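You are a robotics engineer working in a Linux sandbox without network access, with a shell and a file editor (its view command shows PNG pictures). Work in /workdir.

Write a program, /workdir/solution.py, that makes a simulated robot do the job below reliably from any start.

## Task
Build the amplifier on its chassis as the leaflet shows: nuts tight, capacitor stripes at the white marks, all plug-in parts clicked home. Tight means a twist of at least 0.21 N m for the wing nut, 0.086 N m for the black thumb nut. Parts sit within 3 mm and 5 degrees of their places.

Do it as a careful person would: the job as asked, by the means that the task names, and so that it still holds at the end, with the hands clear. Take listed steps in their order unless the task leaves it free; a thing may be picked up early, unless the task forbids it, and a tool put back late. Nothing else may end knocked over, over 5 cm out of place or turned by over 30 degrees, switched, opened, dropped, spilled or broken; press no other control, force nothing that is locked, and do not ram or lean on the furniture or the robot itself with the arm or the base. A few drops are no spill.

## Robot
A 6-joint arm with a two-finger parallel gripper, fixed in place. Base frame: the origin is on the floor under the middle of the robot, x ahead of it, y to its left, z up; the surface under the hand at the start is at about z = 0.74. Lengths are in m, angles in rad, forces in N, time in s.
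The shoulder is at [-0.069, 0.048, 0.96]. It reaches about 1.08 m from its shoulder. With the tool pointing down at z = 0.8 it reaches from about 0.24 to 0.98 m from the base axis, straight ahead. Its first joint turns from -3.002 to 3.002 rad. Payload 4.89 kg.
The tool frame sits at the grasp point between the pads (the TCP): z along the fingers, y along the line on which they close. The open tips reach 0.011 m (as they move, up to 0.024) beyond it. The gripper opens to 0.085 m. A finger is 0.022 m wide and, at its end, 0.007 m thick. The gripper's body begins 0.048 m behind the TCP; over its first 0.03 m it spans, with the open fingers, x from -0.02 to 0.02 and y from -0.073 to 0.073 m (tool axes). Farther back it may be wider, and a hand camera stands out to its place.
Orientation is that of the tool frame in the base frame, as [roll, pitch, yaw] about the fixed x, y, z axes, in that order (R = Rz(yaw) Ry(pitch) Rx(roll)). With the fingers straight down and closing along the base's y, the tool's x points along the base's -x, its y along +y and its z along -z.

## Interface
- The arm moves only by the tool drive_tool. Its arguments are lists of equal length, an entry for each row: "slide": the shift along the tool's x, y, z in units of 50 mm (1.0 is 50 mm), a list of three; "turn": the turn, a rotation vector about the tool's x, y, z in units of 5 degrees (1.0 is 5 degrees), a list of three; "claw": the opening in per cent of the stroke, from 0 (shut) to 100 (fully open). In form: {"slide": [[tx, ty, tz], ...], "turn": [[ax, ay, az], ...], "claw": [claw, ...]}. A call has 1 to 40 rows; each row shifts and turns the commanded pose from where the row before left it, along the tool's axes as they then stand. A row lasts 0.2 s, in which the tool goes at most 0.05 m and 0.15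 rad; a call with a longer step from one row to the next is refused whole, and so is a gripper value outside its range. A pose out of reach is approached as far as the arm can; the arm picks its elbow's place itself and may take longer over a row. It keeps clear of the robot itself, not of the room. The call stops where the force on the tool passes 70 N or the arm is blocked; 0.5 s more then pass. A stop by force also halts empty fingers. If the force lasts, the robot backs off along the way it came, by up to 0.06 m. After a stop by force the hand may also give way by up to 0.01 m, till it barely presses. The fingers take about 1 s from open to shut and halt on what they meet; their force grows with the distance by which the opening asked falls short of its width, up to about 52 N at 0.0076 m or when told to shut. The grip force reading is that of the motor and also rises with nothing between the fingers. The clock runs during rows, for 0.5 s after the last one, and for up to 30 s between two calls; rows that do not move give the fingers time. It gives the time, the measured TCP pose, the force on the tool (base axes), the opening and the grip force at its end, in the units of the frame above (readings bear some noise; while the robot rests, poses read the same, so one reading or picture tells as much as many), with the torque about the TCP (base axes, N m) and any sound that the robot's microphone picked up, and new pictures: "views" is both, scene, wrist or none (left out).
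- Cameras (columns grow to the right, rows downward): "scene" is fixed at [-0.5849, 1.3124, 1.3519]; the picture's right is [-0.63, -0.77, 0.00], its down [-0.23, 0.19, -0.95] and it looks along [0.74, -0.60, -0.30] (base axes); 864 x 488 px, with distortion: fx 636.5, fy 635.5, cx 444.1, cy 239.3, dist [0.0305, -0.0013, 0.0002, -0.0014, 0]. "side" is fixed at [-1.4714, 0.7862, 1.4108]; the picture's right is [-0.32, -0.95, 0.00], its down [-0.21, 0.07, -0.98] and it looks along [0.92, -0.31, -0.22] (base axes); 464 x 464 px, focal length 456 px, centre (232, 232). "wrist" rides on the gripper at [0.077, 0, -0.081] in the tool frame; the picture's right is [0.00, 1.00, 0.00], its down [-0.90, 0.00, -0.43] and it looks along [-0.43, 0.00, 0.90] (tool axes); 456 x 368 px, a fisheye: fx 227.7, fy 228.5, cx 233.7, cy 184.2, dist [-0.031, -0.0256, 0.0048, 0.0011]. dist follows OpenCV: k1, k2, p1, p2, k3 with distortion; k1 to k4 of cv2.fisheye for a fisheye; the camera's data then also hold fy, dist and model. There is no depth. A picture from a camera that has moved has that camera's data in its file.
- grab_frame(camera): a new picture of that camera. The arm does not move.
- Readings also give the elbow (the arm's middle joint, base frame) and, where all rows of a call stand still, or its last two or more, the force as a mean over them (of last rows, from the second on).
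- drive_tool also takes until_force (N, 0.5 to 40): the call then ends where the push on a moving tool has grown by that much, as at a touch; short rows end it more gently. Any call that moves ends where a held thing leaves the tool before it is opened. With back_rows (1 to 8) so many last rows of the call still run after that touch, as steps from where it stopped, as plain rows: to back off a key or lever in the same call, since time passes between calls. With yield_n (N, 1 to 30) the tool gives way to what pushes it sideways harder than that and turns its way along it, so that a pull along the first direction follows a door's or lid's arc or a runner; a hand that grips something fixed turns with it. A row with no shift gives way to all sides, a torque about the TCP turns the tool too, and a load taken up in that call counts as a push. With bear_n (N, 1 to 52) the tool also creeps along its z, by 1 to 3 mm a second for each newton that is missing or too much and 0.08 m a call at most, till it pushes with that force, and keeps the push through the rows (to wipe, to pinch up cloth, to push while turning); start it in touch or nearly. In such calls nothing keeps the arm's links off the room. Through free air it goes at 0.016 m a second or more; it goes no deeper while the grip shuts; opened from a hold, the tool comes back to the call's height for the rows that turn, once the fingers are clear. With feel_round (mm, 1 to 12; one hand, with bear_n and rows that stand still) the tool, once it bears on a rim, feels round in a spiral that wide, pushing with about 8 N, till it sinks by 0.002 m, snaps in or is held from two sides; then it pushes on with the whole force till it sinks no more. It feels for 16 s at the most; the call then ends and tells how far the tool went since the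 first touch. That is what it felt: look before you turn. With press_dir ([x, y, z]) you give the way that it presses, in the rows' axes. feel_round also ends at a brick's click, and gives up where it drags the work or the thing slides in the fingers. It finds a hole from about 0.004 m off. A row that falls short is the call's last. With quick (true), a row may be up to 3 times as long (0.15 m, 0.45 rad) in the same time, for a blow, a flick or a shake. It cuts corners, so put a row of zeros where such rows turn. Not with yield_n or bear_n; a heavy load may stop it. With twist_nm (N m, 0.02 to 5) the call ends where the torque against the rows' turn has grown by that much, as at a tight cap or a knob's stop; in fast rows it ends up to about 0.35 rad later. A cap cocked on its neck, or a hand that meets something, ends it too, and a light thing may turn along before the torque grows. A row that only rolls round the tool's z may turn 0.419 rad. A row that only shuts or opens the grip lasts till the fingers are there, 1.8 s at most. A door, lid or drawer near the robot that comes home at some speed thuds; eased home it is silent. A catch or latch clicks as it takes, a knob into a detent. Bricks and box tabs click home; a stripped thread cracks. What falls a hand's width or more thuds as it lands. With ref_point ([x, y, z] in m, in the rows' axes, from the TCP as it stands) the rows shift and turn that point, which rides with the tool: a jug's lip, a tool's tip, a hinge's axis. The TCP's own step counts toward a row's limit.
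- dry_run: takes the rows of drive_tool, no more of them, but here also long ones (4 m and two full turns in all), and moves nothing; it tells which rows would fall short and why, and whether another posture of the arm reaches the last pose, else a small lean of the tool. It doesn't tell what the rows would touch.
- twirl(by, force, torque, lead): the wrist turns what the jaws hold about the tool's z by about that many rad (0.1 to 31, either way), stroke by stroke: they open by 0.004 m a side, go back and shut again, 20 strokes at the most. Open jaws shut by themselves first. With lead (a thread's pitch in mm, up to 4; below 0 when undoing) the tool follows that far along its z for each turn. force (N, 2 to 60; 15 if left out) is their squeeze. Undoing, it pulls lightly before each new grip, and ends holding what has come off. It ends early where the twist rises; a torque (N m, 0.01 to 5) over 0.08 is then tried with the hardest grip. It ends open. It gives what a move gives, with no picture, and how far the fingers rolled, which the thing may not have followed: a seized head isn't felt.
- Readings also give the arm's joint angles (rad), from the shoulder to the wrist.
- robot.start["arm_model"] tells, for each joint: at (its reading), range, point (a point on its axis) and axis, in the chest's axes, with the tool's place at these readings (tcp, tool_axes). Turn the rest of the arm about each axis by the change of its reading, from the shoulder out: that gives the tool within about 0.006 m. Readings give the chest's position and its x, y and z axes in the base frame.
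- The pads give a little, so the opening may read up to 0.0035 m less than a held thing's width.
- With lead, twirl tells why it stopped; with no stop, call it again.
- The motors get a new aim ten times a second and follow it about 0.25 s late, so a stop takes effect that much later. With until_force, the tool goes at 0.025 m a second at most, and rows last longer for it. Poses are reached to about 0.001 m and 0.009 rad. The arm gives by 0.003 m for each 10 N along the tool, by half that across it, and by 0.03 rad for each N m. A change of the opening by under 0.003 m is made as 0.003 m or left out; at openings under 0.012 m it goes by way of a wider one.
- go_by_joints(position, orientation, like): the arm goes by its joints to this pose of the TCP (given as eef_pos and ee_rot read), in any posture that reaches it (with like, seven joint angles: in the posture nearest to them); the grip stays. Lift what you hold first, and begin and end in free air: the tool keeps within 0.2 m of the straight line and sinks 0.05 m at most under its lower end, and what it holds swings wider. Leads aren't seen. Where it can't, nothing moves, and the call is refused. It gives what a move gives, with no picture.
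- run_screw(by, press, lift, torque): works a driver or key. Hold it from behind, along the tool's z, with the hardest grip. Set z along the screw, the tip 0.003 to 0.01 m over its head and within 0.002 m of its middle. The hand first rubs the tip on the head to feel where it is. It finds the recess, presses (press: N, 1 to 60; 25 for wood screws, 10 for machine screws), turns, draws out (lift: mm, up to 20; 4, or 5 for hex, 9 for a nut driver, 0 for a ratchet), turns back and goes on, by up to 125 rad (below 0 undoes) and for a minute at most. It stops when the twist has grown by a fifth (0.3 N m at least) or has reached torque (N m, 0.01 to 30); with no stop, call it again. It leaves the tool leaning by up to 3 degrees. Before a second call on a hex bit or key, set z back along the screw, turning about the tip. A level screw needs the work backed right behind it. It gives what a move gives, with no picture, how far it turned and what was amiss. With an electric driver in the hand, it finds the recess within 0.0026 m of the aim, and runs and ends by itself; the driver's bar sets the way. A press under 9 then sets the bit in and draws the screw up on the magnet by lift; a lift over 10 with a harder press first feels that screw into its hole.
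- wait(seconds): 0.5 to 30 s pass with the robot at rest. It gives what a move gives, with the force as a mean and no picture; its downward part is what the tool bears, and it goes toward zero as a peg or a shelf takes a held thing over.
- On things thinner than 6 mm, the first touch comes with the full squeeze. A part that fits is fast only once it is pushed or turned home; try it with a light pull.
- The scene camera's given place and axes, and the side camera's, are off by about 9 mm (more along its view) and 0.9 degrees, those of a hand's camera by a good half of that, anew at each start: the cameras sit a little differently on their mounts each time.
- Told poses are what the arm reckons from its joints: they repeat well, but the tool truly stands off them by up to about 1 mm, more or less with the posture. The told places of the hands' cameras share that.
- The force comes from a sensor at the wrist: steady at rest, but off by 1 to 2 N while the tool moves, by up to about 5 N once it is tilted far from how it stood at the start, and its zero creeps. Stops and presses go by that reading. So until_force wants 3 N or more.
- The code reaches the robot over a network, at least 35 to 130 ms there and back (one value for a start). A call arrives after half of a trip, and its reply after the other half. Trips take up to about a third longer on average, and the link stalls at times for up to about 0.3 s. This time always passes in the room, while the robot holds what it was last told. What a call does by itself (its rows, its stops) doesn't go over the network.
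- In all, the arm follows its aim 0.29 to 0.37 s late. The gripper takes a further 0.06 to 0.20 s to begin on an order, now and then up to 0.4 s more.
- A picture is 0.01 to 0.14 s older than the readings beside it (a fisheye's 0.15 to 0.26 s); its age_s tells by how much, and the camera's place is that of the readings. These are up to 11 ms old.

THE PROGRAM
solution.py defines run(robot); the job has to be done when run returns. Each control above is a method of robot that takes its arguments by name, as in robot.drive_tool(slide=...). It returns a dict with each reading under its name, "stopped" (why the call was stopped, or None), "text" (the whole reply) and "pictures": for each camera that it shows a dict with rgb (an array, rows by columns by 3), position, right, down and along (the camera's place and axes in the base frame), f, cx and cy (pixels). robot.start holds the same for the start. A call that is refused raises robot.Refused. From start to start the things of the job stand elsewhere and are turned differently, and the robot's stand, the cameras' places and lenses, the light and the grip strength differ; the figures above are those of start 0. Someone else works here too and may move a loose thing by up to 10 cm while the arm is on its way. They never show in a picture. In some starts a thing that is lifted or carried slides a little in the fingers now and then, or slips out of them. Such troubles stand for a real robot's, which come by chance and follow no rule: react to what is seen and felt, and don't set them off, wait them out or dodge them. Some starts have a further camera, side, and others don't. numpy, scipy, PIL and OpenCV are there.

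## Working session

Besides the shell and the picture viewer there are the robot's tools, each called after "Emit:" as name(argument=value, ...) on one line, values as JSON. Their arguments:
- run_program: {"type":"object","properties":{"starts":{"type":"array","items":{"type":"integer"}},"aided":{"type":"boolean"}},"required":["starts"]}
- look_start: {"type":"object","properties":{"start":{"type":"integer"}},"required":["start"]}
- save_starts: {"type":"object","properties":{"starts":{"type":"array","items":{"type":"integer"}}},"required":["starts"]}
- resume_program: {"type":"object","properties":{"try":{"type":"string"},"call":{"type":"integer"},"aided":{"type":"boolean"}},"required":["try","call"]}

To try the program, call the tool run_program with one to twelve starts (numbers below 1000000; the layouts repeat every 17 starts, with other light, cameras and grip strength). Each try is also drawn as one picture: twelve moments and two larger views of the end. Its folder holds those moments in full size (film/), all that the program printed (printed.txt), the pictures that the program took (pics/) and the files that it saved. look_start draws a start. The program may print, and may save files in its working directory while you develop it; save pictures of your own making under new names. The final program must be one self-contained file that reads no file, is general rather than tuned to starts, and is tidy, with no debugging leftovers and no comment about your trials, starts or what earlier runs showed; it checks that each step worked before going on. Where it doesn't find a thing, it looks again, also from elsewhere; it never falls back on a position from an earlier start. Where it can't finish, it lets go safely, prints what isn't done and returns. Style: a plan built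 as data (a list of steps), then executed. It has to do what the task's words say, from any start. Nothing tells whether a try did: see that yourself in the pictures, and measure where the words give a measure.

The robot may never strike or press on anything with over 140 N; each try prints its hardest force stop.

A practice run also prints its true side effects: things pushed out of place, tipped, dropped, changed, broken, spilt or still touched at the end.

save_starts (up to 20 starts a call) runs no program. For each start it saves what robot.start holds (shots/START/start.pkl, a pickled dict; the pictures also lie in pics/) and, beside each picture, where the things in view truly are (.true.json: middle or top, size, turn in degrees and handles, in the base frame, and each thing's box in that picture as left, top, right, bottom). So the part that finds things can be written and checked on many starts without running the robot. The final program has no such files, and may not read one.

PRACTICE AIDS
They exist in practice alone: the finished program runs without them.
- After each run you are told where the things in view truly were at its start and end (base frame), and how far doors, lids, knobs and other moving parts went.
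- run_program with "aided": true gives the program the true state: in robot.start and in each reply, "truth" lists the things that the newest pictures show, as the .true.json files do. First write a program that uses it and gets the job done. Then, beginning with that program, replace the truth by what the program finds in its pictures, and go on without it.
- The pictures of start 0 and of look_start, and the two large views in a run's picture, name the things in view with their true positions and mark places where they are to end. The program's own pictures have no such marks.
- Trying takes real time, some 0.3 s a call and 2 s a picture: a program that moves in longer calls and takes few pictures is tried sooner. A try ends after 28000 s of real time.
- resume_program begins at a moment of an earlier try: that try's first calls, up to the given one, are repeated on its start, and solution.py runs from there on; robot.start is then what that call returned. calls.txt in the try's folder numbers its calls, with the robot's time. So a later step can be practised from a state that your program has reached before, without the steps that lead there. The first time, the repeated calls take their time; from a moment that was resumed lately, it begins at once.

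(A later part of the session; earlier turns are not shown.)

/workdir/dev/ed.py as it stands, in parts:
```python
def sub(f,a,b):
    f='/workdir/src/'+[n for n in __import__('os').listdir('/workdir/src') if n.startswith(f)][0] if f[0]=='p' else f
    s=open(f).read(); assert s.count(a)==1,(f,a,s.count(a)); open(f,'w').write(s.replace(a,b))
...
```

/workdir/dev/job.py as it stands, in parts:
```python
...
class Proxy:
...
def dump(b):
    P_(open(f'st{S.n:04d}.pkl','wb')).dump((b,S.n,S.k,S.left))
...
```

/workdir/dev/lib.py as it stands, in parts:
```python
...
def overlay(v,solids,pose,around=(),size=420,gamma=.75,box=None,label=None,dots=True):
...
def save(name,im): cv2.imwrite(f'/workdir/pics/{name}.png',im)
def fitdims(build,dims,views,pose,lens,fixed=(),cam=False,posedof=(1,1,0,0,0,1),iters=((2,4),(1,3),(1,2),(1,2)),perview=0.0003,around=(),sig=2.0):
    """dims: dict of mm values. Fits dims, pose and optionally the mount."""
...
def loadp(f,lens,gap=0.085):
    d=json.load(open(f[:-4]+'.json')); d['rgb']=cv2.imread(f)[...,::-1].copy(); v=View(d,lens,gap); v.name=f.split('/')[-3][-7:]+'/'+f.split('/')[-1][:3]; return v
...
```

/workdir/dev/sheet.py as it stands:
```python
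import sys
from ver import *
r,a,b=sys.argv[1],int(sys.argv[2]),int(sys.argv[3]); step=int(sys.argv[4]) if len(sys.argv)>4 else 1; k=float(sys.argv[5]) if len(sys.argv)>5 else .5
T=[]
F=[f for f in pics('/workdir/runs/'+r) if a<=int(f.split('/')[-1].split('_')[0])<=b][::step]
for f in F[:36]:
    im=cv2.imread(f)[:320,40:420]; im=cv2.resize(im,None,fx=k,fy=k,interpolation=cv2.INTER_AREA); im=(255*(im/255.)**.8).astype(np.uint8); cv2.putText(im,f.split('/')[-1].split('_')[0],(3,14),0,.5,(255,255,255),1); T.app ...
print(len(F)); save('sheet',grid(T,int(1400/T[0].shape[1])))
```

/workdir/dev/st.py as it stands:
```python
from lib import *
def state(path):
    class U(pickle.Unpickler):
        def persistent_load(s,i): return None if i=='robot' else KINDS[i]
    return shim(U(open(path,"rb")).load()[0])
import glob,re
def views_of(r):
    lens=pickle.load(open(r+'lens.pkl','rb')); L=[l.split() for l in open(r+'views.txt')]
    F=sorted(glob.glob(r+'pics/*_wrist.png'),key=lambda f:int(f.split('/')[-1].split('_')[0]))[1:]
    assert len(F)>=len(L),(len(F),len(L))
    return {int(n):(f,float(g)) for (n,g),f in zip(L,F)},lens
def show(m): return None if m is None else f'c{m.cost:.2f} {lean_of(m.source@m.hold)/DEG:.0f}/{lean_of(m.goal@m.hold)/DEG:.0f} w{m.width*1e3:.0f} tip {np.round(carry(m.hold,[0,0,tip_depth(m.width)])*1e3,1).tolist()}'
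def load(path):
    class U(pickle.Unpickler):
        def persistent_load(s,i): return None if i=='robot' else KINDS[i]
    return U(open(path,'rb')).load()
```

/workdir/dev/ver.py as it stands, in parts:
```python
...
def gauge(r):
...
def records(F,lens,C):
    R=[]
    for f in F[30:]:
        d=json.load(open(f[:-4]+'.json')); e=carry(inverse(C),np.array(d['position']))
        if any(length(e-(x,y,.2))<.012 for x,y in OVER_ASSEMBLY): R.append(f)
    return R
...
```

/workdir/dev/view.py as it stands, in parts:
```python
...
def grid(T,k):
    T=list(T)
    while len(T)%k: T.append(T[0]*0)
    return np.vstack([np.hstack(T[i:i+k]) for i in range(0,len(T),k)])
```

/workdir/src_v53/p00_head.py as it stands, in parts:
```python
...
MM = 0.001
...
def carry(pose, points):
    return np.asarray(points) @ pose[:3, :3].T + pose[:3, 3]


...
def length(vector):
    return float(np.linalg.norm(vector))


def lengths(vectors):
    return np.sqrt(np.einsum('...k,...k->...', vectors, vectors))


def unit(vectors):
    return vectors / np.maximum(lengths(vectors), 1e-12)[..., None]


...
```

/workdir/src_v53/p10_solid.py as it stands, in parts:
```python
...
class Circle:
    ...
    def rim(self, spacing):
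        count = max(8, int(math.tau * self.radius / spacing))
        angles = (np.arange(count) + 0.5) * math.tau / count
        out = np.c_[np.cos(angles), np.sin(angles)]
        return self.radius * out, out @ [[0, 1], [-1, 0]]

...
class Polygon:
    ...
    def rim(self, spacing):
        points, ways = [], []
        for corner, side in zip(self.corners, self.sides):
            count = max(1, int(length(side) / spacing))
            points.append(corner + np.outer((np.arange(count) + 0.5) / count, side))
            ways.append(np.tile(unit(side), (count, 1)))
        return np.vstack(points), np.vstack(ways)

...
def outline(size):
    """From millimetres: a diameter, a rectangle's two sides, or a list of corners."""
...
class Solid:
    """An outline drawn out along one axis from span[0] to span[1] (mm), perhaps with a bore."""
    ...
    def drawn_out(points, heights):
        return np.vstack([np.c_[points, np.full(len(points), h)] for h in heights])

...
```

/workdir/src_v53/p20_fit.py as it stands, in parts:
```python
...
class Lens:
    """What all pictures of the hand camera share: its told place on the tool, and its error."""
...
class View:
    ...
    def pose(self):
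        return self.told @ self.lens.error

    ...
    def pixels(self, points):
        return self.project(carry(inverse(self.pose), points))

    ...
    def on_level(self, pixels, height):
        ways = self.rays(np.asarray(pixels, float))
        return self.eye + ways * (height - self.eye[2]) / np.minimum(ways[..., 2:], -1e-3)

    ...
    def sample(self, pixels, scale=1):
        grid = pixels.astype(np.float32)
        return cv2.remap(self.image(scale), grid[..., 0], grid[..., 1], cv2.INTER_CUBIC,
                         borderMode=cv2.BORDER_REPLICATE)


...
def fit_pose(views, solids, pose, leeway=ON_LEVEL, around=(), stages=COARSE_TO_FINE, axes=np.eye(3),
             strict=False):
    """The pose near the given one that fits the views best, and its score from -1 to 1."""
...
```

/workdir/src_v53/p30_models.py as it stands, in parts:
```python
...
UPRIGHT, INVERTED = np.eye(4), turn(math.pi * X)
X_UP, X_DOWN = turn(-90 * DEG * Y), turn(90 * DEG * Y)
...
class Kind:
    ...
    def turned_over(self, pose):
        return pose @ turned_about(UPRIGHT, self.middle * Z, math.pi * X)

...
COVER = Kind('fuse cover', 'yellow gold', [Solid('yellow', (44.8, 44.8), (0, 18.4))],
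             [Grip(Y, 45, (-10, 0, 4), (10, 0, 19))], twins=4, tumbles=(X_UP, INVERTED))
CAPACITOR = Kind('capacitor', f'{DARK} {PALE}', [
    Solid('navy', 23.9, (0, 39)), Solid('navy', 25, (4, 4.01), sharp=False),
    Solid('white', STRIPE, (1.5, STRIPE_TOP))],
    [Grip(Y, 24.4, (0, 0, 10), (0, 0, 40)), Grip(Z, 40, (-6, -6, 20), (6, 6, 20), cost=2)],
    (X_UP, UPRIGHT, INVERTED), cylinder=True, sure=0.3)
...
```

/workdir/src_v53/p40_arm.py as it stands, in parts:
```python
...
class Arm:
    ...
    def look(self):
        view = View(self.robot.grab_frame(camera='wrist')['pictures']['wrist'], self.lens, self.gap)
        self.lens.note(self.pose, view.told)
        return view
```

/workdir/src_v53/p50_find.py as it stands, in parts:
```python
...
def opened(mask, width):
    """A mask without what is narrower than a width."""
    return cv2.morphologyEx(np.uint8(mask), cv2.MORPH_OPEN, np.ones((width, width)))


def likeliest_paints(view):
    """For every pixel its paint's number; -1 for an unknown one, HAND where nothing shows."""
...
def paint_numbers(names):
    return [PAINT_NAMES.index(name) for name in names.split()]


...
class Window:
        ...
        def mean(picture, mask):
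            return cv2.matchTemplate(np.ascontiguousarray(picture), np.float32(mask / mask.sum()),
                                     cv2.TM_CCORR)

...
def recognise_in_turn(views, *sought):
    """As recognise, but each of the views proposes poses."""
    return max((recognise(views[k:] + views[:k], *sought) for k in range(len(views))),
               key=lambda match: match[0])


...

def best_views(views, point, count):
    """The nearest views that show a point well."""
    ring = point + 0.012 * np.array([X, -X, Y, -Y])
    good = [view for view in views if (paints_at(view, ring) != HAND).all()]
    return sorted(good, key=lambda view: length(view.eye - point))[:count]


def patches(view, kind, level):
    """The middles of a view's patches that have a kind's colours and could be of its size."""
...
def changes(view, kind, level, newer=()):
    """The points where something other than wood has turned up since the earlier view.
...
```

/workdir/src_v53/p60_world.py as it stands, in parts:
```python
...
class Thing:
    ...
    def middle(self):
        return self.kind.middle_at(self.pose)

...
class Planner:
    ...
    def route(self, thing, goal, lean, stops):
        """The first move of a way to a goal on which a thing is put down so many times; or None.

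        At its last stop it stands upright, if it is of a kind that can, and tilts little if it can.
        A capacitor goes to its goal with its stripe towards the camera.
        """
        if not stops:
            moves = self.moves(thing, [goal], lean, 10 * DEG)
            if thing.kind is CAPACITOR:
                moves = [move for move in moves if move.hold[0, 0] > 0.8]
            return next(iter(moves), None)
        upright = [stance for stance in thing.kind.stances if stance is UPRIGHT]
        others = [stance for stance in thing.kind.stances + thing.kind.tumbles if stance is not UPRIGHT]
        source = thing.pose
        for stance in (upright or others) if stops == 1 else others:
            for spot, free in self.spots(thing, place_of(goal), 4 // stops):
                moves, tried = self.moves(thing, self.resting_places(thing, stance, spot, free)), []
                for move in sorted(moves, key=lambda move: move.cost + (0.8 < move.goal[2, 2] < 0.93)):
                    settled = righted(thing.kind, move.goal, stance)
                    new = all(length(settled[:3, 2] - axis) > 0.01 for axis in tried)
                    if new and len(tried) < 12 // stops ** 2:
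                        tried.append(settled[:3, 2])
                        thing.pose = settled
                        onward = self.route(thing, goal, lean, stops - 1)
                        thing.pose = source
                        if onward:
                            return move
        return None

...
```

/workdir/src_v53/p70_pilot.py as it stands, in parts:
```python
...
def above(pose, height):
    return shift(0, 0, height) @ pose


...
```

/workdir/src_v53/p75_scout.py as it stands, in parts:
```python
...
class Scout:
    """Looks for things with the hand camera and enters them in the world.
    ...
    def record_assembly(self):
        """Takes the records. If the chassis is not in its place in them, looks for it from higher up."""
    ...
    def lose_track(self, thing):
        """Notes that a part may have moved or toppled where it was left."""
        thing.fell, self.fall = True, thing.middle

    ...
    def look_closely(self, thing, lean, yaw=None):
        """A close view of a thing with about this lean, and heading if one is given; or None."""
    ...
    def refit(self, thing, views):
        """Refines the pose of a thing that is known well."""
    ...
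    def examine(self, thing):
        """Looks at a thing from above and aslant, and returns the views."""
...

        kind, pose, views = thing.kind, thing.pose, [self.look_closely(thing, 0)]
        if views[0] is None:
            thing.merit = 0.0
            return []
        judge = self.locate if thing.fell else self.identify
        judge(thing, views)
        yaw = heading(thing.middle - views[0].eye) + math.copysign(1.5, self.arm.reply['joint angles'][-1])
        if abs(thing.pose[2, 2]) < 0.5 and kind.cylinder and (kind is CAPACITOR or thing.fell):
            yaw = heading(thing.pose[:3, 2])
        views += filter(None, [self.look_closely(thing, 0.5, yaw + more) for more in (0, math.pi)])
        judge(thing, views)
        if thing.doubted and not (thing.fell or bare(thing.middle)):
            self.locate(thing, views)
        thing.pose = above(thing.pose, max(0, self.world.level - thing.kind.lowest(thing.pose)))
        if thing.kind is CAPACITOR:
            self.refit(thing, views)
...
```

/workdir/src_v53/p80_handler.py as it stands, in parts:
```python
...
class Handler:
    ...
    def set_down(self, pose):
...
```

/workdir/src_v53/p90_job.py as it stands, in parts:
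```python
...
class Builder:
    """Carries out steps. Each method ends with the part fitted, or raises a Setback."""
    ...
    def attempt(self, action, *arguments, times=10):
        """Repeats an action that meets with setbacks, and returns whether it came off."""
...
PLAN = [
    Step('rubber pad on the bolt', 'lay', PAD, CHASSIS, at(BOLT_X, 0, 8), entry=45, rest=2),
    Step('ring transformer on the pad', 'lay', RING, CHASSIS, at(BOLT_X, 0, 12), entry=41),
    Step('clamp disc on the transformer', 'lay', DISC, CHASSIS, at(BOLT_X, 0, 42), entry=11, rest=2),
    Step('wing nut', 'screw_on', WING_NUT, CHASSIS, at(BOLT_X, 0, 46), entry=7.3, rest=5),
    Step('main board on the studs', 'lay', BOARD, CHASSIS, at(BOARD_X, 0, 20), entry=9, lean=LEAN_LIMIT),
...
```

View /workdir/pics/sheet.png

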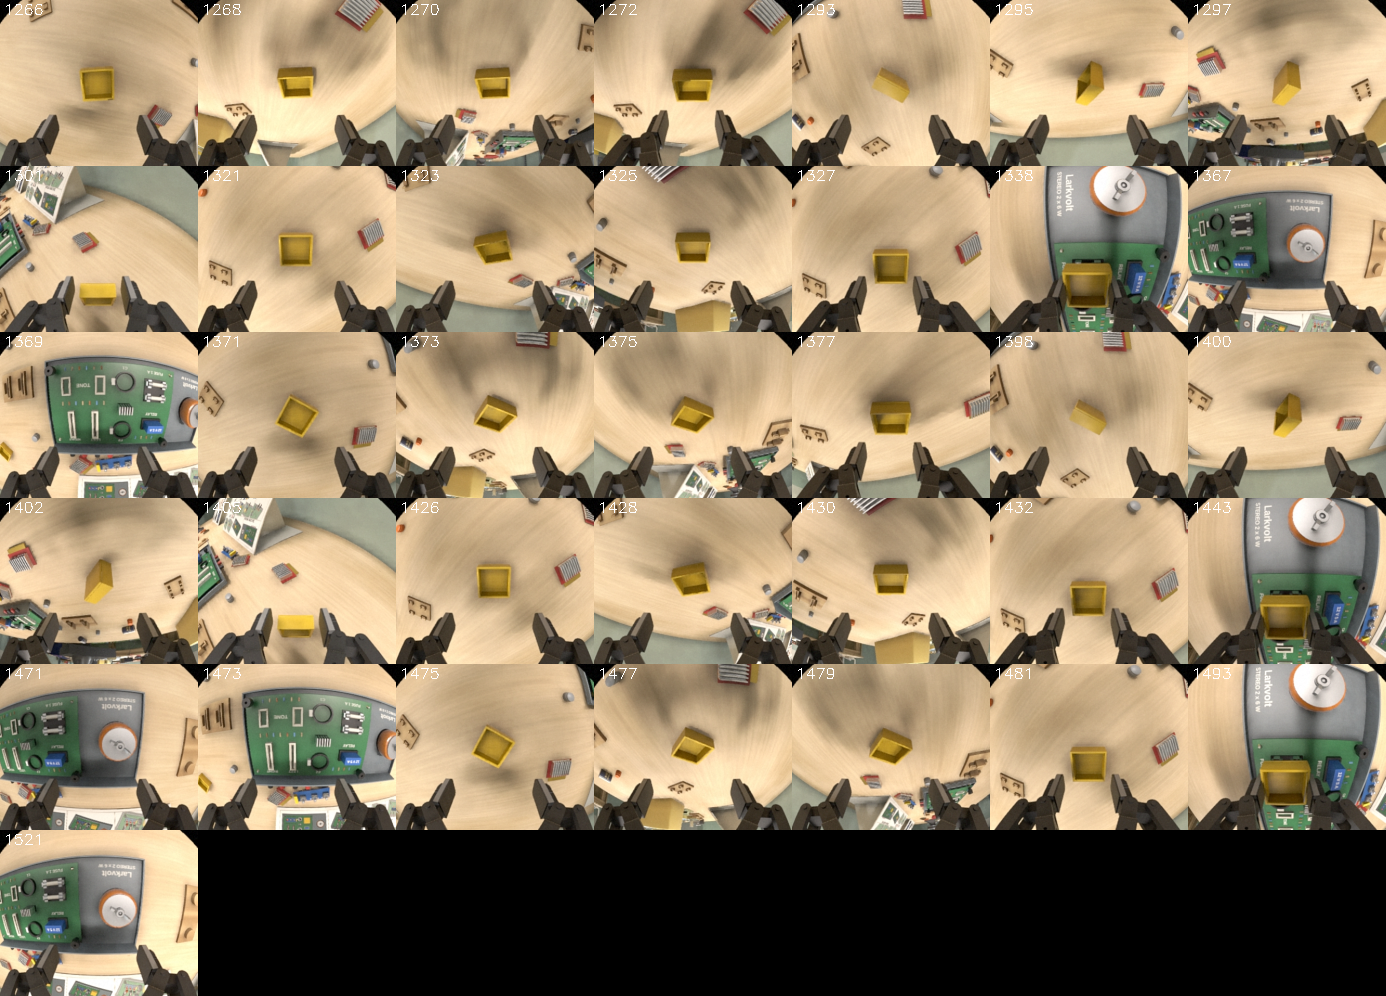

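```bash
cd /workdir/dev && cat > cov1.py <<'E'
from ver import *
r='/workdir/runs/075_start151'
lens,C,F=gauge(r); pickle.dump((lens.error,C),open('g151.pkl','wb'))
def V(*n): return [loadp(f'{r}/pics/{k}_wrist.png',lens,.052) for k in n]
def where(v):
    m=np.uint8(np.isin(likeliest_paints(v),paint_numbers('yellow gold brass')))
    _,_,st,c=cv2.connectedComponentsWithStats(m); i=1+np.argmax(st[1:,4]/(30+lengths(c[1:]-(230,160)))**2)
    return v.on_level(c[i],.755)
def build(w,b,h,t): return [Solid('yellow',(w,w),(0,h),bore=(b,b)),Solid('yellow',(b+.2,b+.2),(t,h),sharp=True)]
T=[]
for ns in ((1321,1323,1325,1327),(1371,1373,1375,1377)):
    vs=V(*ns); p=where(vs[0]); s,P=recognise_in_turn(vs,COVER,p,.74,.01,(),[INVERTED])
    P,f=fit_pose(vs,COVER.solids,P); print(s,f)
    d,P,_=fitdims(build,dict(w=44.8,b=39.5,h=18.4,t=16),vs,P,lens)
    T+=[overlay(v,build(**d),P,size=330) for v in vs]
save('cov1',grid(T,4))
E
time python cov1.py
```

```text
0.6000579736540415 0.40162864033925877
rms 0.288 score 0.48 pose [ 0.7482  0.2573  0.7584  3.1416 -0.006   0.    ] mount [ 0.0036  0.0018 -0.0027 -0.0041  0.0025  0.0052] off sd mm [0.1489 0.1929 0.3262]
w=45.31, b=39.37, h=17.84(±0.2), t=15.85
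0.6350923610227168 0.4353281481034966
rms 0.262 score 0.61 pose [ 0.7495  0.2566  0.7584  3.1416  0.0066 -0.    ] mount [ 0.0036  0.0018 -0.0027 -0.0041  0.0025  0.0052] off sd mm [0.2265 0.2474 0.1543]
w=45.32, b=39.11, h=17.83, t=15.87
real	0m4.794s
user	0m5.583s
sys	0m0.113s
```

View /workdir/pics/cov1.png

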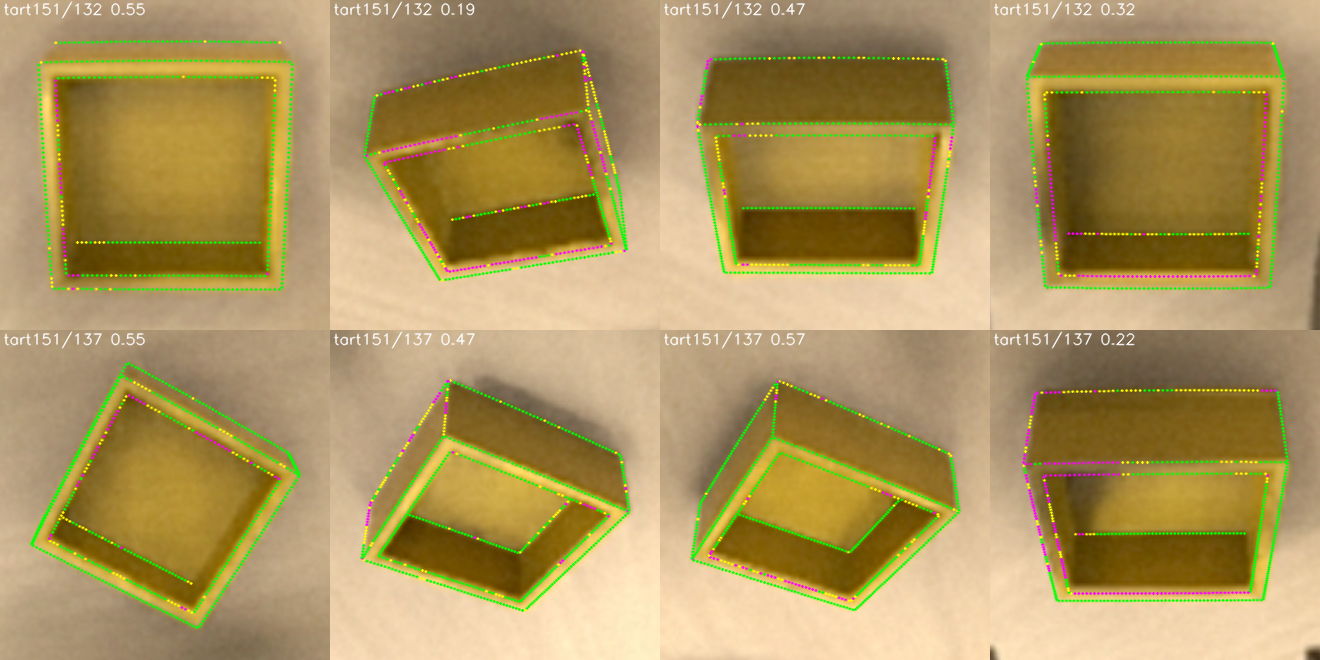

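```bash
cd /workdir/dev && cat > cov2.py <<'E'
from ver import *
from concurrent.futures import ProcessPoolExecutor
def where(v):
    im=v.raw.astype(float)+1
    m=np.uint8((im[...,2]/im[...,1]<.52)&(im[...,1]/im[...,0]>.68)&(im[...,1]/im[...,0]<1)&(im[...,0]>45))
    m=opened(m,5)
    _,_,st,c=cv2.connectedComponentsWithStats(m)
    ok=[i for i in range(1,len(st)) if 1500<st[i,4]<7000 and length(c[i]-(232,163))<30]
    return v.on_level(c[ok[0]],.755) if ok else None
def cue(views,pose):
    out=[]
    rings=np.array([np.c_[outline((s,s)).rim(s*MM/10.5)[0],np.full(40,.0184)] for s in (41,34)])
    for end in (pose,COVER.turned_over(pose)):
        pts=carry(end,rings); o=[]
        for v in views:
            c=unit(v.eye-pts[0].mean(0))@end[:3,2]
            if c>.25:
                L=np.log(v.sample(v.pixels(pts)).mean(2)+5); o.append((round(c,2),round(float(np.median(np.abs(L[0]-L[1]))),3),round(float(np.mean(np.abs(L[0]-L[1]))),3),round(float(np.ptp(np.percentile(L[1],[10,90]))),2)))
        out.append(o)
    return out
def one(r):
    lens,C,F=gauge(r); res=[]; cur=[]
    for f in F[60:]:
        d=json.load(open(f[:-4]+'.json'))
        p=None
        if d['position'][2]<.97:
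            v=loadp(f,lens,.085); p=where(v)
        if p is not None: cur.append((f,v,p))
        else: cur=[]
        if len(cur)==3:
            vs=[c[1] for c in cur]; best=[]
            for st in (UPRIGHT,X_UP):
                s,P=recognise_in_turn(vs,COVER,cur[0][2],.74,.012,(),[st]); P,g=fit_pose(vs,COVER.solids,P); best.append((s+g,P))
            s,P=max(best,key=lambda b:b[0])
            res.append(f"{r[-8:]} {os.path.basename(cur[0][0])[:4]} m{s:.2f} z{P[2,2]:.0f} "+str(cue(vs,P)).replace('np.float64','')); cur=[]
    return res
R=sorted(glob.glob('/workdir/runs/075_*'))+sorted(glob.glob('/workdir/runs/066_*'))
with ProcessPoolExecutor(2) as ex:
    for res in ex.map(one,R): print('\n'.join(res),flush=True)
E
time python cov2.py
```

```text
start136 1112 m1.51 z1 [[((0.93), 0.025, 0.024, 0.2), ((0.63), 0.019, 0.022, 0.19), ((0.63), 0.021, 0.027, 0.21)], []]
start139 1045 m1.45 z1 [[((0.94), 0.012, 0.018, 0.09), ((0.64), 0.018, 0.018, 0.07), ((0.64), 0.015, 0.016, 0.17)], []]
start140 1121 m1.50 z1 [[((0.93), 0.012, 0.013, 0.2), ((0.62), 0.017, 0.017, 0.06), ((0.8), 0.02, 0.018, 0.18)], []]
start143 1036 m1.52 z1 [[((0.93), 0.007, 0.012, 0.18), ((0.62), 0.016, 0.017, 0.08), ((0.93), 0.01, 0.011, 0.2)], []]
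start143 1063 m1.45 z1 [[((0.93), 0.021, 0.021, 0.21), ((0.63), 0.015, 0.016, 0.18), ((0.63), 0.02, 0.03, 0.3)], []]
start145 1070 m1.46 z1 [[((0.94), 0.02, 0.026, 0.22), ((0.65), 0.008, 0.012, 0.16), ((0.65), 0.016, 0.016, 0.18)], []]
start146 1130 m1.31 z1 [[((0.93), 0.013, 0.018, 0.1), ((0.62), 0.021, 0.028, 0.16), ((0.63), 0.025, 0.023, 0.27)], []]
start147 1005 m1.25 z1 [[((0.8), 0.011, 0.018, 0.25), ((0.62), 0.011, 0.014, 0.14), ((0.62), 0.014, 0.018, 0.2)], []]
start148 1127 m1.10 z1 [[((0.94), 0.015, 0.017, 0.35), ((0.64), 0.02, 0.022, 0.09), ((0.65), 0.035, 0.053, 0.23)], []]
start150 1098 m1.45 z1 [[((0.93), 0.011, 0.014, 0.19), ((0.64), 0.016, 0.015, 0.12), ((0.63), 0.01, 0.013, 0.23)], []]
start151 1037 m1.30 z1 [[((0.94), 0.015, 0.017, 0.19), ((0.63), 0.011, 0.013, 0.11), ((0.63), 0.028, 0.028, 0.2)], []]
start151 1064 m1.26 z1 [[((0.94), 0.01, 0.013, 0.21), ((0.63), 0.015, 0.018, 0.12), ((0.63), 0.023, 0.027, 0.24)], []]
start151 1091 m1.23 z1 [[((0.93), 0.014, 0.017, 0.16), ((0.63), 0.015, 0.017, 0.12), ((0.63), 0.018, 0.037, 0.18)], []]
start151 1098 m0.79 z1 [[((0.88), 0.047, 0.116, 0.41), ((0.93), 0.019, 0.023, 0.24), ((0.63), 0.034, 0.049, 0.29)], []]
start151 1123 m0.71 z1 [[((0.63), 0.017, 0.017, 0.21), ((0.58), 0.043, 0.049, 0.63), ((0.92), 0.023, 0.043, 0.37)], []]
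start151 1266 m1.15 z1 [[((0.93), 0.551, 0.49, 0.32), ((0.63), 0.735, 0.632, 0.94), ((0.63), 0.605, 0.601, 0.96)], []]
start151 1321 m0.95 z1 [[((0.94), 0.572, 0.546, 0.65), ((0.64), 0.615, 0.514, 0.65), ((0.64), 0.735, 0.605, 1.06)], []]
start151 1371 m1.13 z1 [[((0.93), 0.632, 0.56, 0.42), ((0.63), 0.848, 0.711, 1.07), ((0.63), 0.758, 0.615, 0.79)], []]
start151 1426 m0.81 z1 [[((0.94), 0.563, 0.554, 0.62), ((0.64), 0.558, 0.524, 0.62), ((0.64), 0.759, 0.613, 1.04)], []]
start151 1475 m1.10 z1 [[((0.94), 0.579, 0.603, 0.4), ((0.63), 0.849, 0.682, 1.02), ((0.63), 0.639, 0.575, 0.81)], []]
start151 1525 m1.15 z1 [[((0.93), 0.579, 0.568, 0.37), ((0.63), 0.81, 0.721, 1.12), ((0.63), 0.74, 0.625, 0.83)], []]
start151 1580 m0.91 z1 [[((0.94), 0.52, 0.496, 0.7), ((0.63), 0.616, 0.526, 0.7), ((0.63), 0.637, 0.61, 1.08)], []]
start151 1630 m1.07 z1 [[((0.94), 0.612, 0.573, 0.4), ((0.63), 0.795, 0.656, 1.03), ((0.63), 0.699, 0.589, 0.83)], []]
start151 1683 m0.99 z1 [[((0.93), 0.5, 0.515, 0.66), ((0.64), 0.577, 0.517, 0.55), ((0.64), 0.638, 0.569, 1.03)], []]
start151 1738 m0.96 z1 [[((0.94), 0.566, 0.481, 0.7), ((0.63), 0.591, 0.519, 0.67), ((0.63), 0.692, 0.646, 1.06)], []]
start151 1798 m1.12 z1 [[((0.94), 0.544, 0.576, 0.32), ((0.63), 0.812, 0.685, 1.07), ((0.63), 0.663, 0.579, 0.8)], []]
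start151 1852 m0.95 z1 [[((0.94), 0.663, 0.565, 0.71), ((0.64), 0.625, 0.546, 0.61), ((0.64), 0.675, 0.589, 1.11)], []]
start151 1859 m0.65 z-0 [[], [((0.63), 0.108, 0.185, 1.17)]]
start151 1904 m0.95 z1 [[((0.94), 0.695, 0.56, 0.76), ((0.64), 0.622, 0.544, 0.62), ((0.63), 0.606, 0.591, 1.04)], []]
start151 1910 m0.55 z-0 [[], [((0.69), 0.115, 0.206, 1.28)]]
start151 1961 m1.21 z1 [[((0.94), 0.627, 0.617, 0.43), ((0.63), 0.811, 0.722, 1.07), ((0.63), 0.721, 0.602, 0.85)], []]
start151 1967 m0.51 z-0 [[], [((0.7), 0.074, 0.181, 1.21), ((0.25), 0.05, 0.059, 0.17)]]
start151 2016 m0.97 z1 [[((0.94), 0.589, 0.525, 0.75), ((0.63), 0.634, 0.567, 0.69), ((0.63), 0.594, 0.629, 1.08)], []]
start152 1006 m1.36 z1 [[((0.93), 0.014, 0.015, 0.1), ((0.61), 0.02, 0.025, 0.11), ((0.61), 0.023, 0.025, 0.12)], []]
start154 1122 m1.43 z1 [[((0.93), 0.014, 0.014, 0.23), ((0.61), 0.02, 0.021, 0.3), ((0.61), 0.027, 0.029, 0.08)], []]concurrent.futures.process._RemoteTraceback: 
"""
Traceback (most recent call last):
  File "/workdir/dev/cov2.py", line 22, in one
    lens,C,F=gauge(r); res=[]; cur=[]
             ~~~~~^^^
  File "/workdir/dev/ver.py", line 11, in gauge
    V=[v]
       ^
UnboundLocalError: cannot access local variable 'v' where it is not associated with a value
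"""

The above exception was the direct cause of the following exception:

Traceback (most recent call last):
  File "/workdir/dev/cov2.py", line 39, in <module>
    for res in ex.map(one,R): print('\n'.join(res),flush=True)
               ~~~~~~^^^^^^^
UnboundLocalError: cannot access local variable 'v' where it is not associated with a value

real	0m39.578s
user	1m5.788s
sys	0m2.159s
```

```bash
cd /workdir/dev && python sheet.py 075_start151 1037 1191 1 .52
```

```text
42
```

View /workdir/pics/sheet.png

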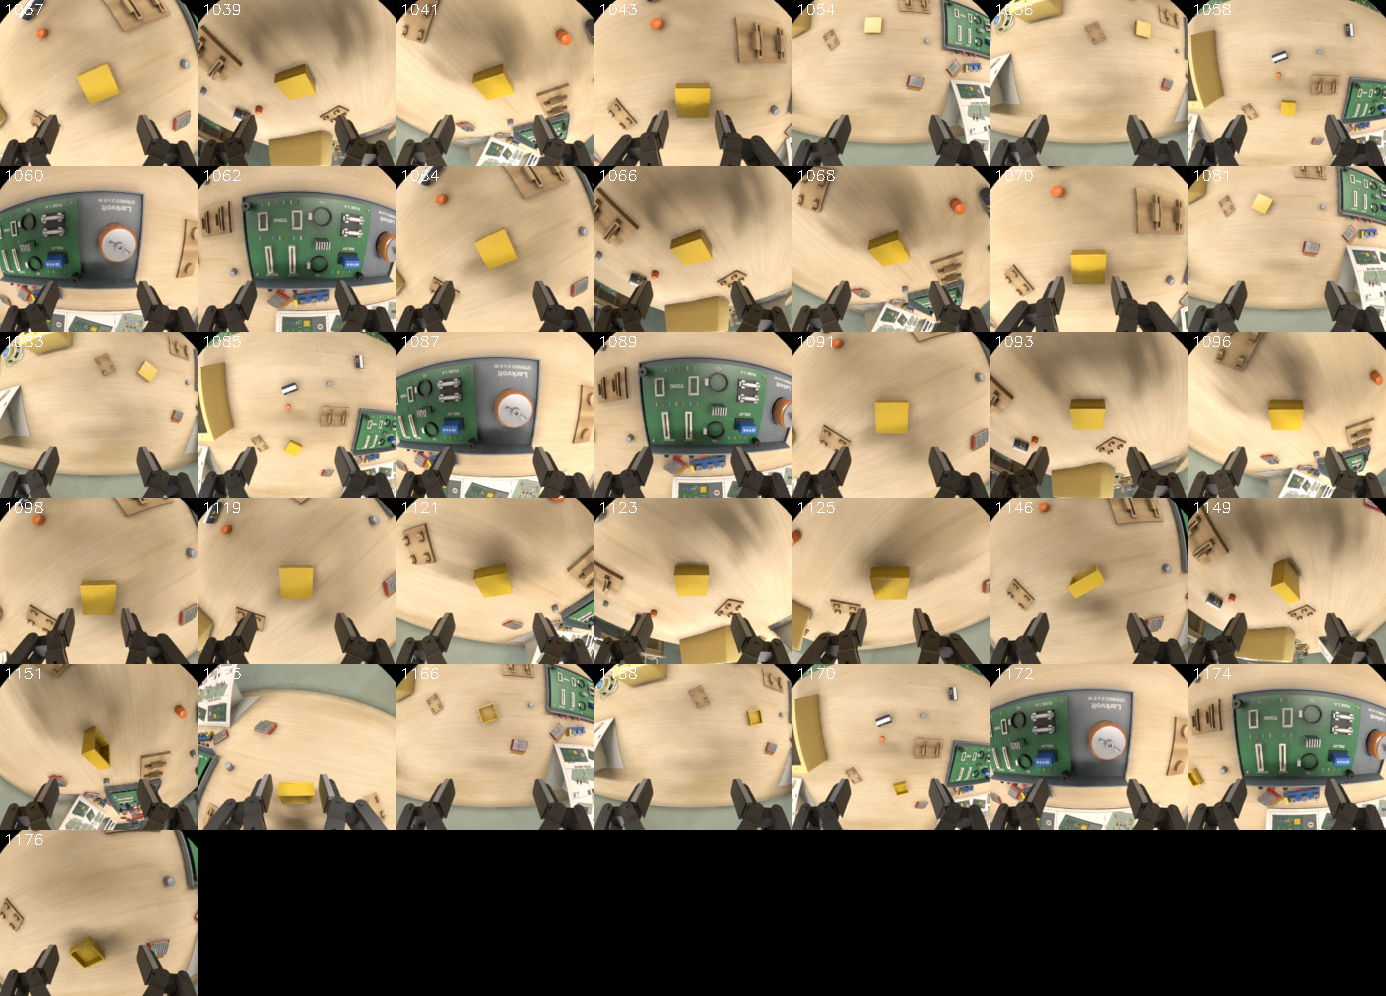

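```bash
cd /workdir/dev && cat ed.py && python - <<'E'
from ed import *
sub('p50','''def best_views(views, point, count):''','''def by_hollow(views, pose):
    """A fuse cover's pose, perhaps turned over: on its open side, a rim stands out from the inside."""
    rings = np.array([Solid.drawn_out(outline((side, side)).rim(side * MM / 10.5)[0], [2 * COVER.middle[2]])
                      for side in (41, 34)])

    def contrast(end):
        points = carry(end, rings)
        lights = [np.log(view.sample(view.pixels(points)).mean(2) + 5) for view in views
                  if unit(view.eye - points[0, 0]) @ end[:3, 2] > 0.25]
        return np.mean([np.abs(rim - inside) for rim, inside in lights]) if lights else 0.2

    return min(pose, COVER.turned_over(pose), key=contrast)


def best_views(views, point, count):''')
sub('p75','''        if abs(thing.pose[2, 2]) < 0.5 and kind.cylinder and (kind is CAPACITOR or thing.fell):''',
'''        if abs(thing.pose[2, 2]) < 0.5 and (kind in (CAPACITOR, COVER) or kind.cylinder and thing.fell):''')
sub('p75','''        if thing.kind is CAPACITOR:
            self.refit(thing, views)
        if not thing.doubted:''','''        if thing.kind is CAPACITOR:
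            self.refit(thing, views)
        if thing.kind is COVER:
            thing.pose = by_hollow(views, thing.pose)
        if not thing.doubted:''')
E
cat > cov3.py <<'E'
from ver import *
r='/workdir/runs/075_start151'
lens=Lens(); lens.error,C=pickle.load(open('g151.pkl','rb'))
def V(*n): return [loadp(f'{r}/pics/{k:03d}_wrist.png',lens) for k in n]
rings = np.array([Solid.drawn_out(outline((side, side)).rim(side * MM / 10.5)[0], [2 * COVER.middle[2]]) for side in (41, 34)])
T=[]
for ns in ((1146,1149,1151,1155),(1293,1295,1297,1301),(1398,1400,1402,1405),(1553,1555,1557,1560),(1657,1659,1661,1664),(1711,1713,1715,1718)):
    vs=V(*ns); p=vs[0].on_level((232,163),.765)
    s,P=recognise_in_turn(vs[:3],COVER,p,.74,.015,(),[X_UP]); P,f=fit_pose(vs[:3],COVER.solids,P)
    P=by_hollow(vs[:3],P); o=[]
    for end in (P,COVER.turned_over(P)):
        pts=carry(end,rings)
        o.append([(round(float(unit(v.eye-pts[0,0])@end[:3,2]),2),round(float(np.abs(np.diff(np.log(v.sample(v.pixels(pts)).mean(2)+5),axis=0)).mean()),2)) for v in vs if unit(v.eye-pts[0,0])@end[:3,2]>.25])
    print(ns,round(s,2),round(f,2),o)
    S=[Solid('yellow',(45,45),(0,18),bore=(39,39)),Solid('yellow',(39.2,39.2),(16,18),sharp=False)]
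    T+=[overlay(v,S,P,size=170) for v in vs]
save('cov3',grid(T,8))
stock=V(9,11,14,16,19,21,24,26,29,32)
for v in V(1166,1168,1170,1191,1193,1195):
    v.earlier=min(stock,key=lambda e:length(e.eye-v.eye))
    print(v.name,round(length(v.eye-v.earlier.eye),3),'changes',[np.round(p[:2],3).tolist() for p in changes(v,COVER,.74) if length(p[:2]-(.74,.26))<.2],'patches',[np.round(p[:2],3).tolist() for p in patches(v,COVER,.74)if length(p[:2]-(.74,.26))<.2])
for v in V(1176,1183,1204,1210,1266): print(v.on_level((232,163),.75))
E
time python cov3.py
```

```text
def sub(f,a,b):
    f='/workdir/src/'+[n for n in __import__('os').listdir('/workdir/src') if n.startswith(f)][0] if f[0]=='p' else f
    s=open(f).read(); assert s.count(a)==1,(f,a,s.count(a)); open(f,'w').write(s.replace(a,b))
def between(f,a,z,b):
    f='/workdir/src/'+[n for n in __import__('os').listdir('/workdir/src') if n.startswith(f)][0] if f[0]=='p' else f
    s=open(f).read(); assert s.count(a)==1,(f,a,s.count(a)); i=s.index(a); j=s.index(z,i) if z else len(s); open(f,'w').write(s[:i]+b+s[j:])
(1146, 1149, 1151, 1155) 0.63 0.36 [[(0.33, 0.08)], [(0.34, 0.58)]]
(1293, 1295, 1297, 1301) 0.62 0.46 [[(0.26, 0.06)], [(0.26, 0.41)]]
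(1398, 1400, 1402, 1405) 0.61 0.31 [[(0.26, 0.07)], [(0.27, 0.47)]]
(1553, 1555, 1557, 1560) 0.61 0.4 [[(0.27, 0.05)], [(0.27, 0.42)]]
(1657, 1659, 1661, 1664) 0.63 0.5 [[(0.26, 0.06)], []]
(1711, 1713, 1715, 1718) 0.63 0.5 [[(0.26, 0.08)], []]
tart151/116 0.001 changes [[0.716, 0.251]] patches [[0.716, 0.253], [0.737, 0.392]]
tart151/116 0.0 changes [[0.714, 0.253]] patches [[0.714, 0.252]]
tart151/117 0.001 changes [[0.717, 0.251]] patches [[0.714, 0.249]]
tart151/119 0.0 changes [] patches []
tart151/119 0.001 changes [] patches []
tart151/119 0.001 changes [] patches []
[0.7135 0.2527 0.75  ]
[ 0.7865 -0.0016  0.75  ]
[ 0.7277 -0.1595  0.75  ]
[ 0.8526 -0.0324  0.75  ]
[0.7845 0.2717 0.75  ]
real	0m5.722s
user	0m8.067s
sys	0m0.136s
```

View /workdir/pics/cov3.png

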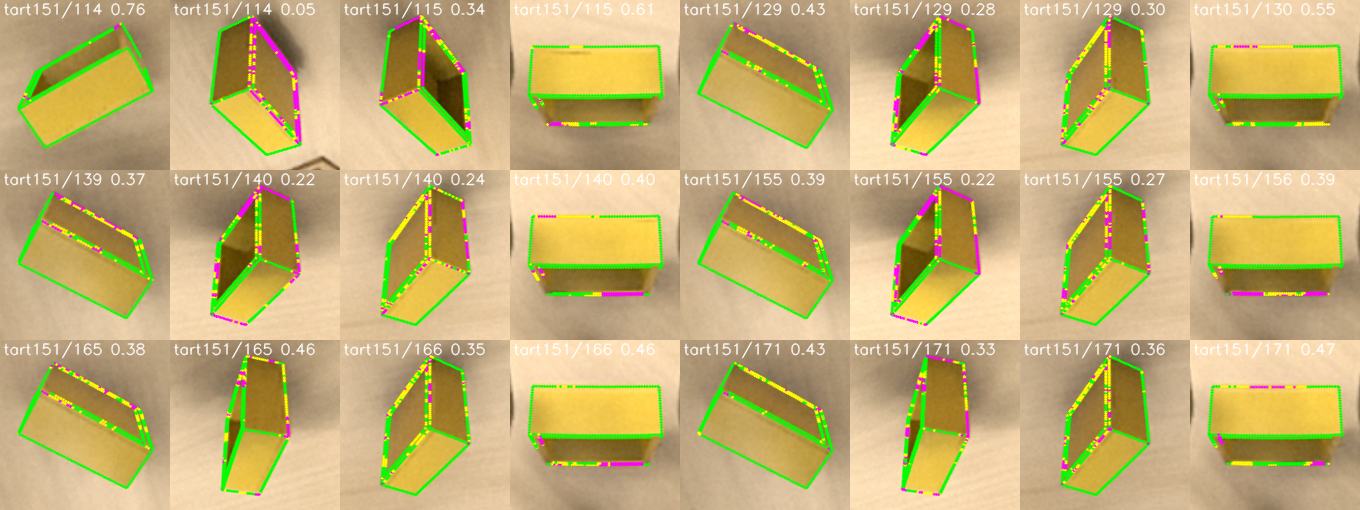

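```bash
cd /workdir && cat dev/job.py | head -70; cat dev/build.py; cat > solution.py <<'E'
import sys; sys.path.insert(0,'/workdir/dev')
import job; from job import *
import lib
def run(robot):
    S.b=b=Builder(Proxy(robot),PLAN); b.attempt(b.scout.take_stock,times=2)
    b.scout.record_assembly()
    goal=above(b.scout.chassis.pose@PLAN[4].seat@PLAN[10].seat,.01)
    G=Scout.examine.__globals__ if 'by_hollow' in Scout.examine.__globals__ else vars(lib)
    true=lib.by_hollow
    def fetch():
        b.handler.fetch(COVER,goal,.02); b.arm.look(); b.handler.set_down(b.handler.move.source)
        t=[t for t in b.world.things if t.kind is COVER][0]; b.scout.lose_track(t)
    def lie(v,p):
        q=true(v,p); print('SEEN z',round(q[2,2],2)); return COVER.turned_over(q)
    def honest(v,p):
        q=true(v,p); print('SEEN z',round(q[2,2],2)); return q
    lib.by_hollow=lie; print('flip',b.attempt(fetch))
    lib.by_hollow=honest; print('right',b.attempt(fetch))
    t=[t for t in b.world.things if t.kind is COVER][0]; b.scout.look_closely(t,0)
E
```

```text
"""dev wrapper: logs, overlays, states for resuming"""
import lib, io, traceback, builtins
from lib import *
S=G(dict(seen={},n=0,clock=0,truth=[],fits=[],b=None,k=0,t0=time.time(),hook=None,drop=False,times=4,pdrop=0,drops={},rng=np.random.default_rng()))
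def log(*a): open('log.txt','a').write(f'{S.n} '+' '.join(str(x) for x in a)+'\n')
def r1(x,k=1): return np.round(np.array(x,float)*k,1).tolist()
class Proxy:
    def __init__(s,r): s.r=r; s.start=r.start; s.Refused=r.Refused
    def __getattr__(s,name):
        def call(**k):
            drop=name=='drive_tool' and S.drop and len(k['claw'])>=7
            if drop:
                n=len(k['claw']); i=int(S.rng.integers(0,max(1,n-5))); S.drop=False; k['claw']=(k['claw'][:i]+[min(100,S.b.handler.move.opening/STROKE*100+30)]*40)[:min(n,i+7)]
                for a in ('slide','turn'): k[a]=k[a][:len(k['claw'])]
            S.n+=1; o=getattr(s.r,name)(**k); S.last=o
            if drop or 'left the tool' in (o.get('stopped') or ''): S.seen={}
            if drop: o['stopped']='TEST DROP: the held thing left the tool'
            S.clock=o.get('clock',S.clock)
            if name=='grab_frame': S.truth=o.get('truth',[]); S.pic=S.n; S.seen.update({(u['name'],*np.round(u['centre'],2)):u for u in S.truth})
            if o.get('stopped') and 'twist_nm' not in k: log('  stop:',o['stopped'][:60],r1(o['ft_force']),o['finger_gap'])
            if o.get('heard'): log('  heard:',o['heard'])
            return o
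        return call
_fit=lib.fit_pose
def fit_pose_(views,solids,pose,leeway=ON_LEVEL,around=(),*a,**k):
    if k.get('strict'): return _fit(views,solids,pose,leeway,around,*a,**k)
    P,f=_fit(views,solids,pose,leeway,around,*a,**k); S.fits.append((views,solids,pose,P,f,around)); del S.fits[:-9]; return P,f
lib.fit_pose=fit_pose_
def draw(name,views,solids,P,around):
    try: cv2.imwrite(f'o{S.n:04d}_{name.replace(" ","")}.jpg',np.hstack([overlay(v,solids,P,around,size=300,label=f'{S.n} {name}') for v in views]))
    except Exception as e: log('draw',e)
def vs_truth(t):
    c=[u for u in S.truth if length(np.array(u['centre'])-t.middle)<.025]
    if not c: return ''
    u=min(c,key=lambda u:length(np.array(u['centre'])-t.middle)); return f"| true {u['name'][-9:]} d{r1(t.middle-u['centre'],1e3)} tilt {u['tilt']}"+(f" dyaw {(heading(t.pose[:3,0])/DEG-u['yaw']+180)%360-180:.1f}" if t.kind is CAPACITOR and u['tilt']<9 else '')
def wrap(cls,name):
    def deco(f):
        old=getattr(cls,name); setattr(cls,name,lambda s,*a,**k:f(old,s,*a,**k))
    return deco
def inch(s,p): return r1(carry(inverse(S.b.scout.chassis.pose),p),1e3)
@wrap(Pilot,'travel')
def _(old,s,*a,**k):
    if s.held and S.pdrop and not S.drops.get(S.left) and S.rng.random()<S.pdrop: S.drop=True
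    armed=S.drop
    try: return old(s,*a,**k)
    finally:
        if armed and not S.drop: S.drops[S.left]=1
        S.drop=False
@wrap(Arm,'look')
def _(old,s):
    v=old(s); v.name=str(S.n); open('views.txt','a').write(f'{S.n} {v.gap}\n'); return v
@wrap(Scout,'take_stock')
def _(old,s):
    old(s); pickle.dump(s.arm.lens,open('lens.pkl','wb')); log('stock',round(time.time()-S.t0),'s level',r1(s.world.level-.74,1e3),'mount',r1(as_six(s.arm.lens.error),1e3),[(t.kind.name[:7],round(float(t.likeness),2)) for t in s.world.things])
@wrap(Scout,'examine')
def _(old,s,t):
    k,m,p0=t.kind,t.middle,t.pose; V=old(s,t)
    if t.fell: P_(open(f'ex{S.n:04d}.pkl','wb')).dump((S.b,V,t,p0,list(S.truth)))
    log(f' examine {k.name}->{t.kind.name} merit {t.merit:.2f} at',inch(s,t.middle),'moved',r1(t.middle-m,1e3),'z',r1(t.pose[2,:3]),'DOUBT'*bool(t.doubted),vs_truth(t))
    draw('ex '+t.kind.name,V,t.kind.solids,t.pose,s.world.scene(t.middle,[t])); return V
@wrap(Scout,'enter')
def _(old,s,views,kinds):
    before=list(s.world.things); t0=time.time(); old(s,views,kinds)
    if S.k: log(' enter',len(views),'views',kinds[0].name,[(round(float(t.likeness),2),inch(s,t.middle)) for t in s.world.things if t not in before],f'{time.time()-t0:.0f}s')
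@wrap(Scout,'revisit')
def _(old,s,e):
    V=old(s,e); log('  FALL at',inch(s,s.fall),'truly',[(inch(s,np.array(u['centre'])),u['tilt']) for u in S.seen.values() if TRUE.get(u['name']) is PLAN[S.left].kind])
    P_(open(f"fall{S.n:04d}.pkl","wb")).dump((S.b,V,PLAN[S.left].kind,list(S.seen.values()))); return V
View.__getstate__=lambda s:{**s.__dict__,'images':{},'paints':None}
@wrap(Handler,'take')
import glob
parts=[open(f).read().strip('\n') for f in sorted(glob.glob('/workdir/src/p*.py'))]
open('/workdir/solution.py','w').write('\n\n\n'.join(parts)+'\n')
```

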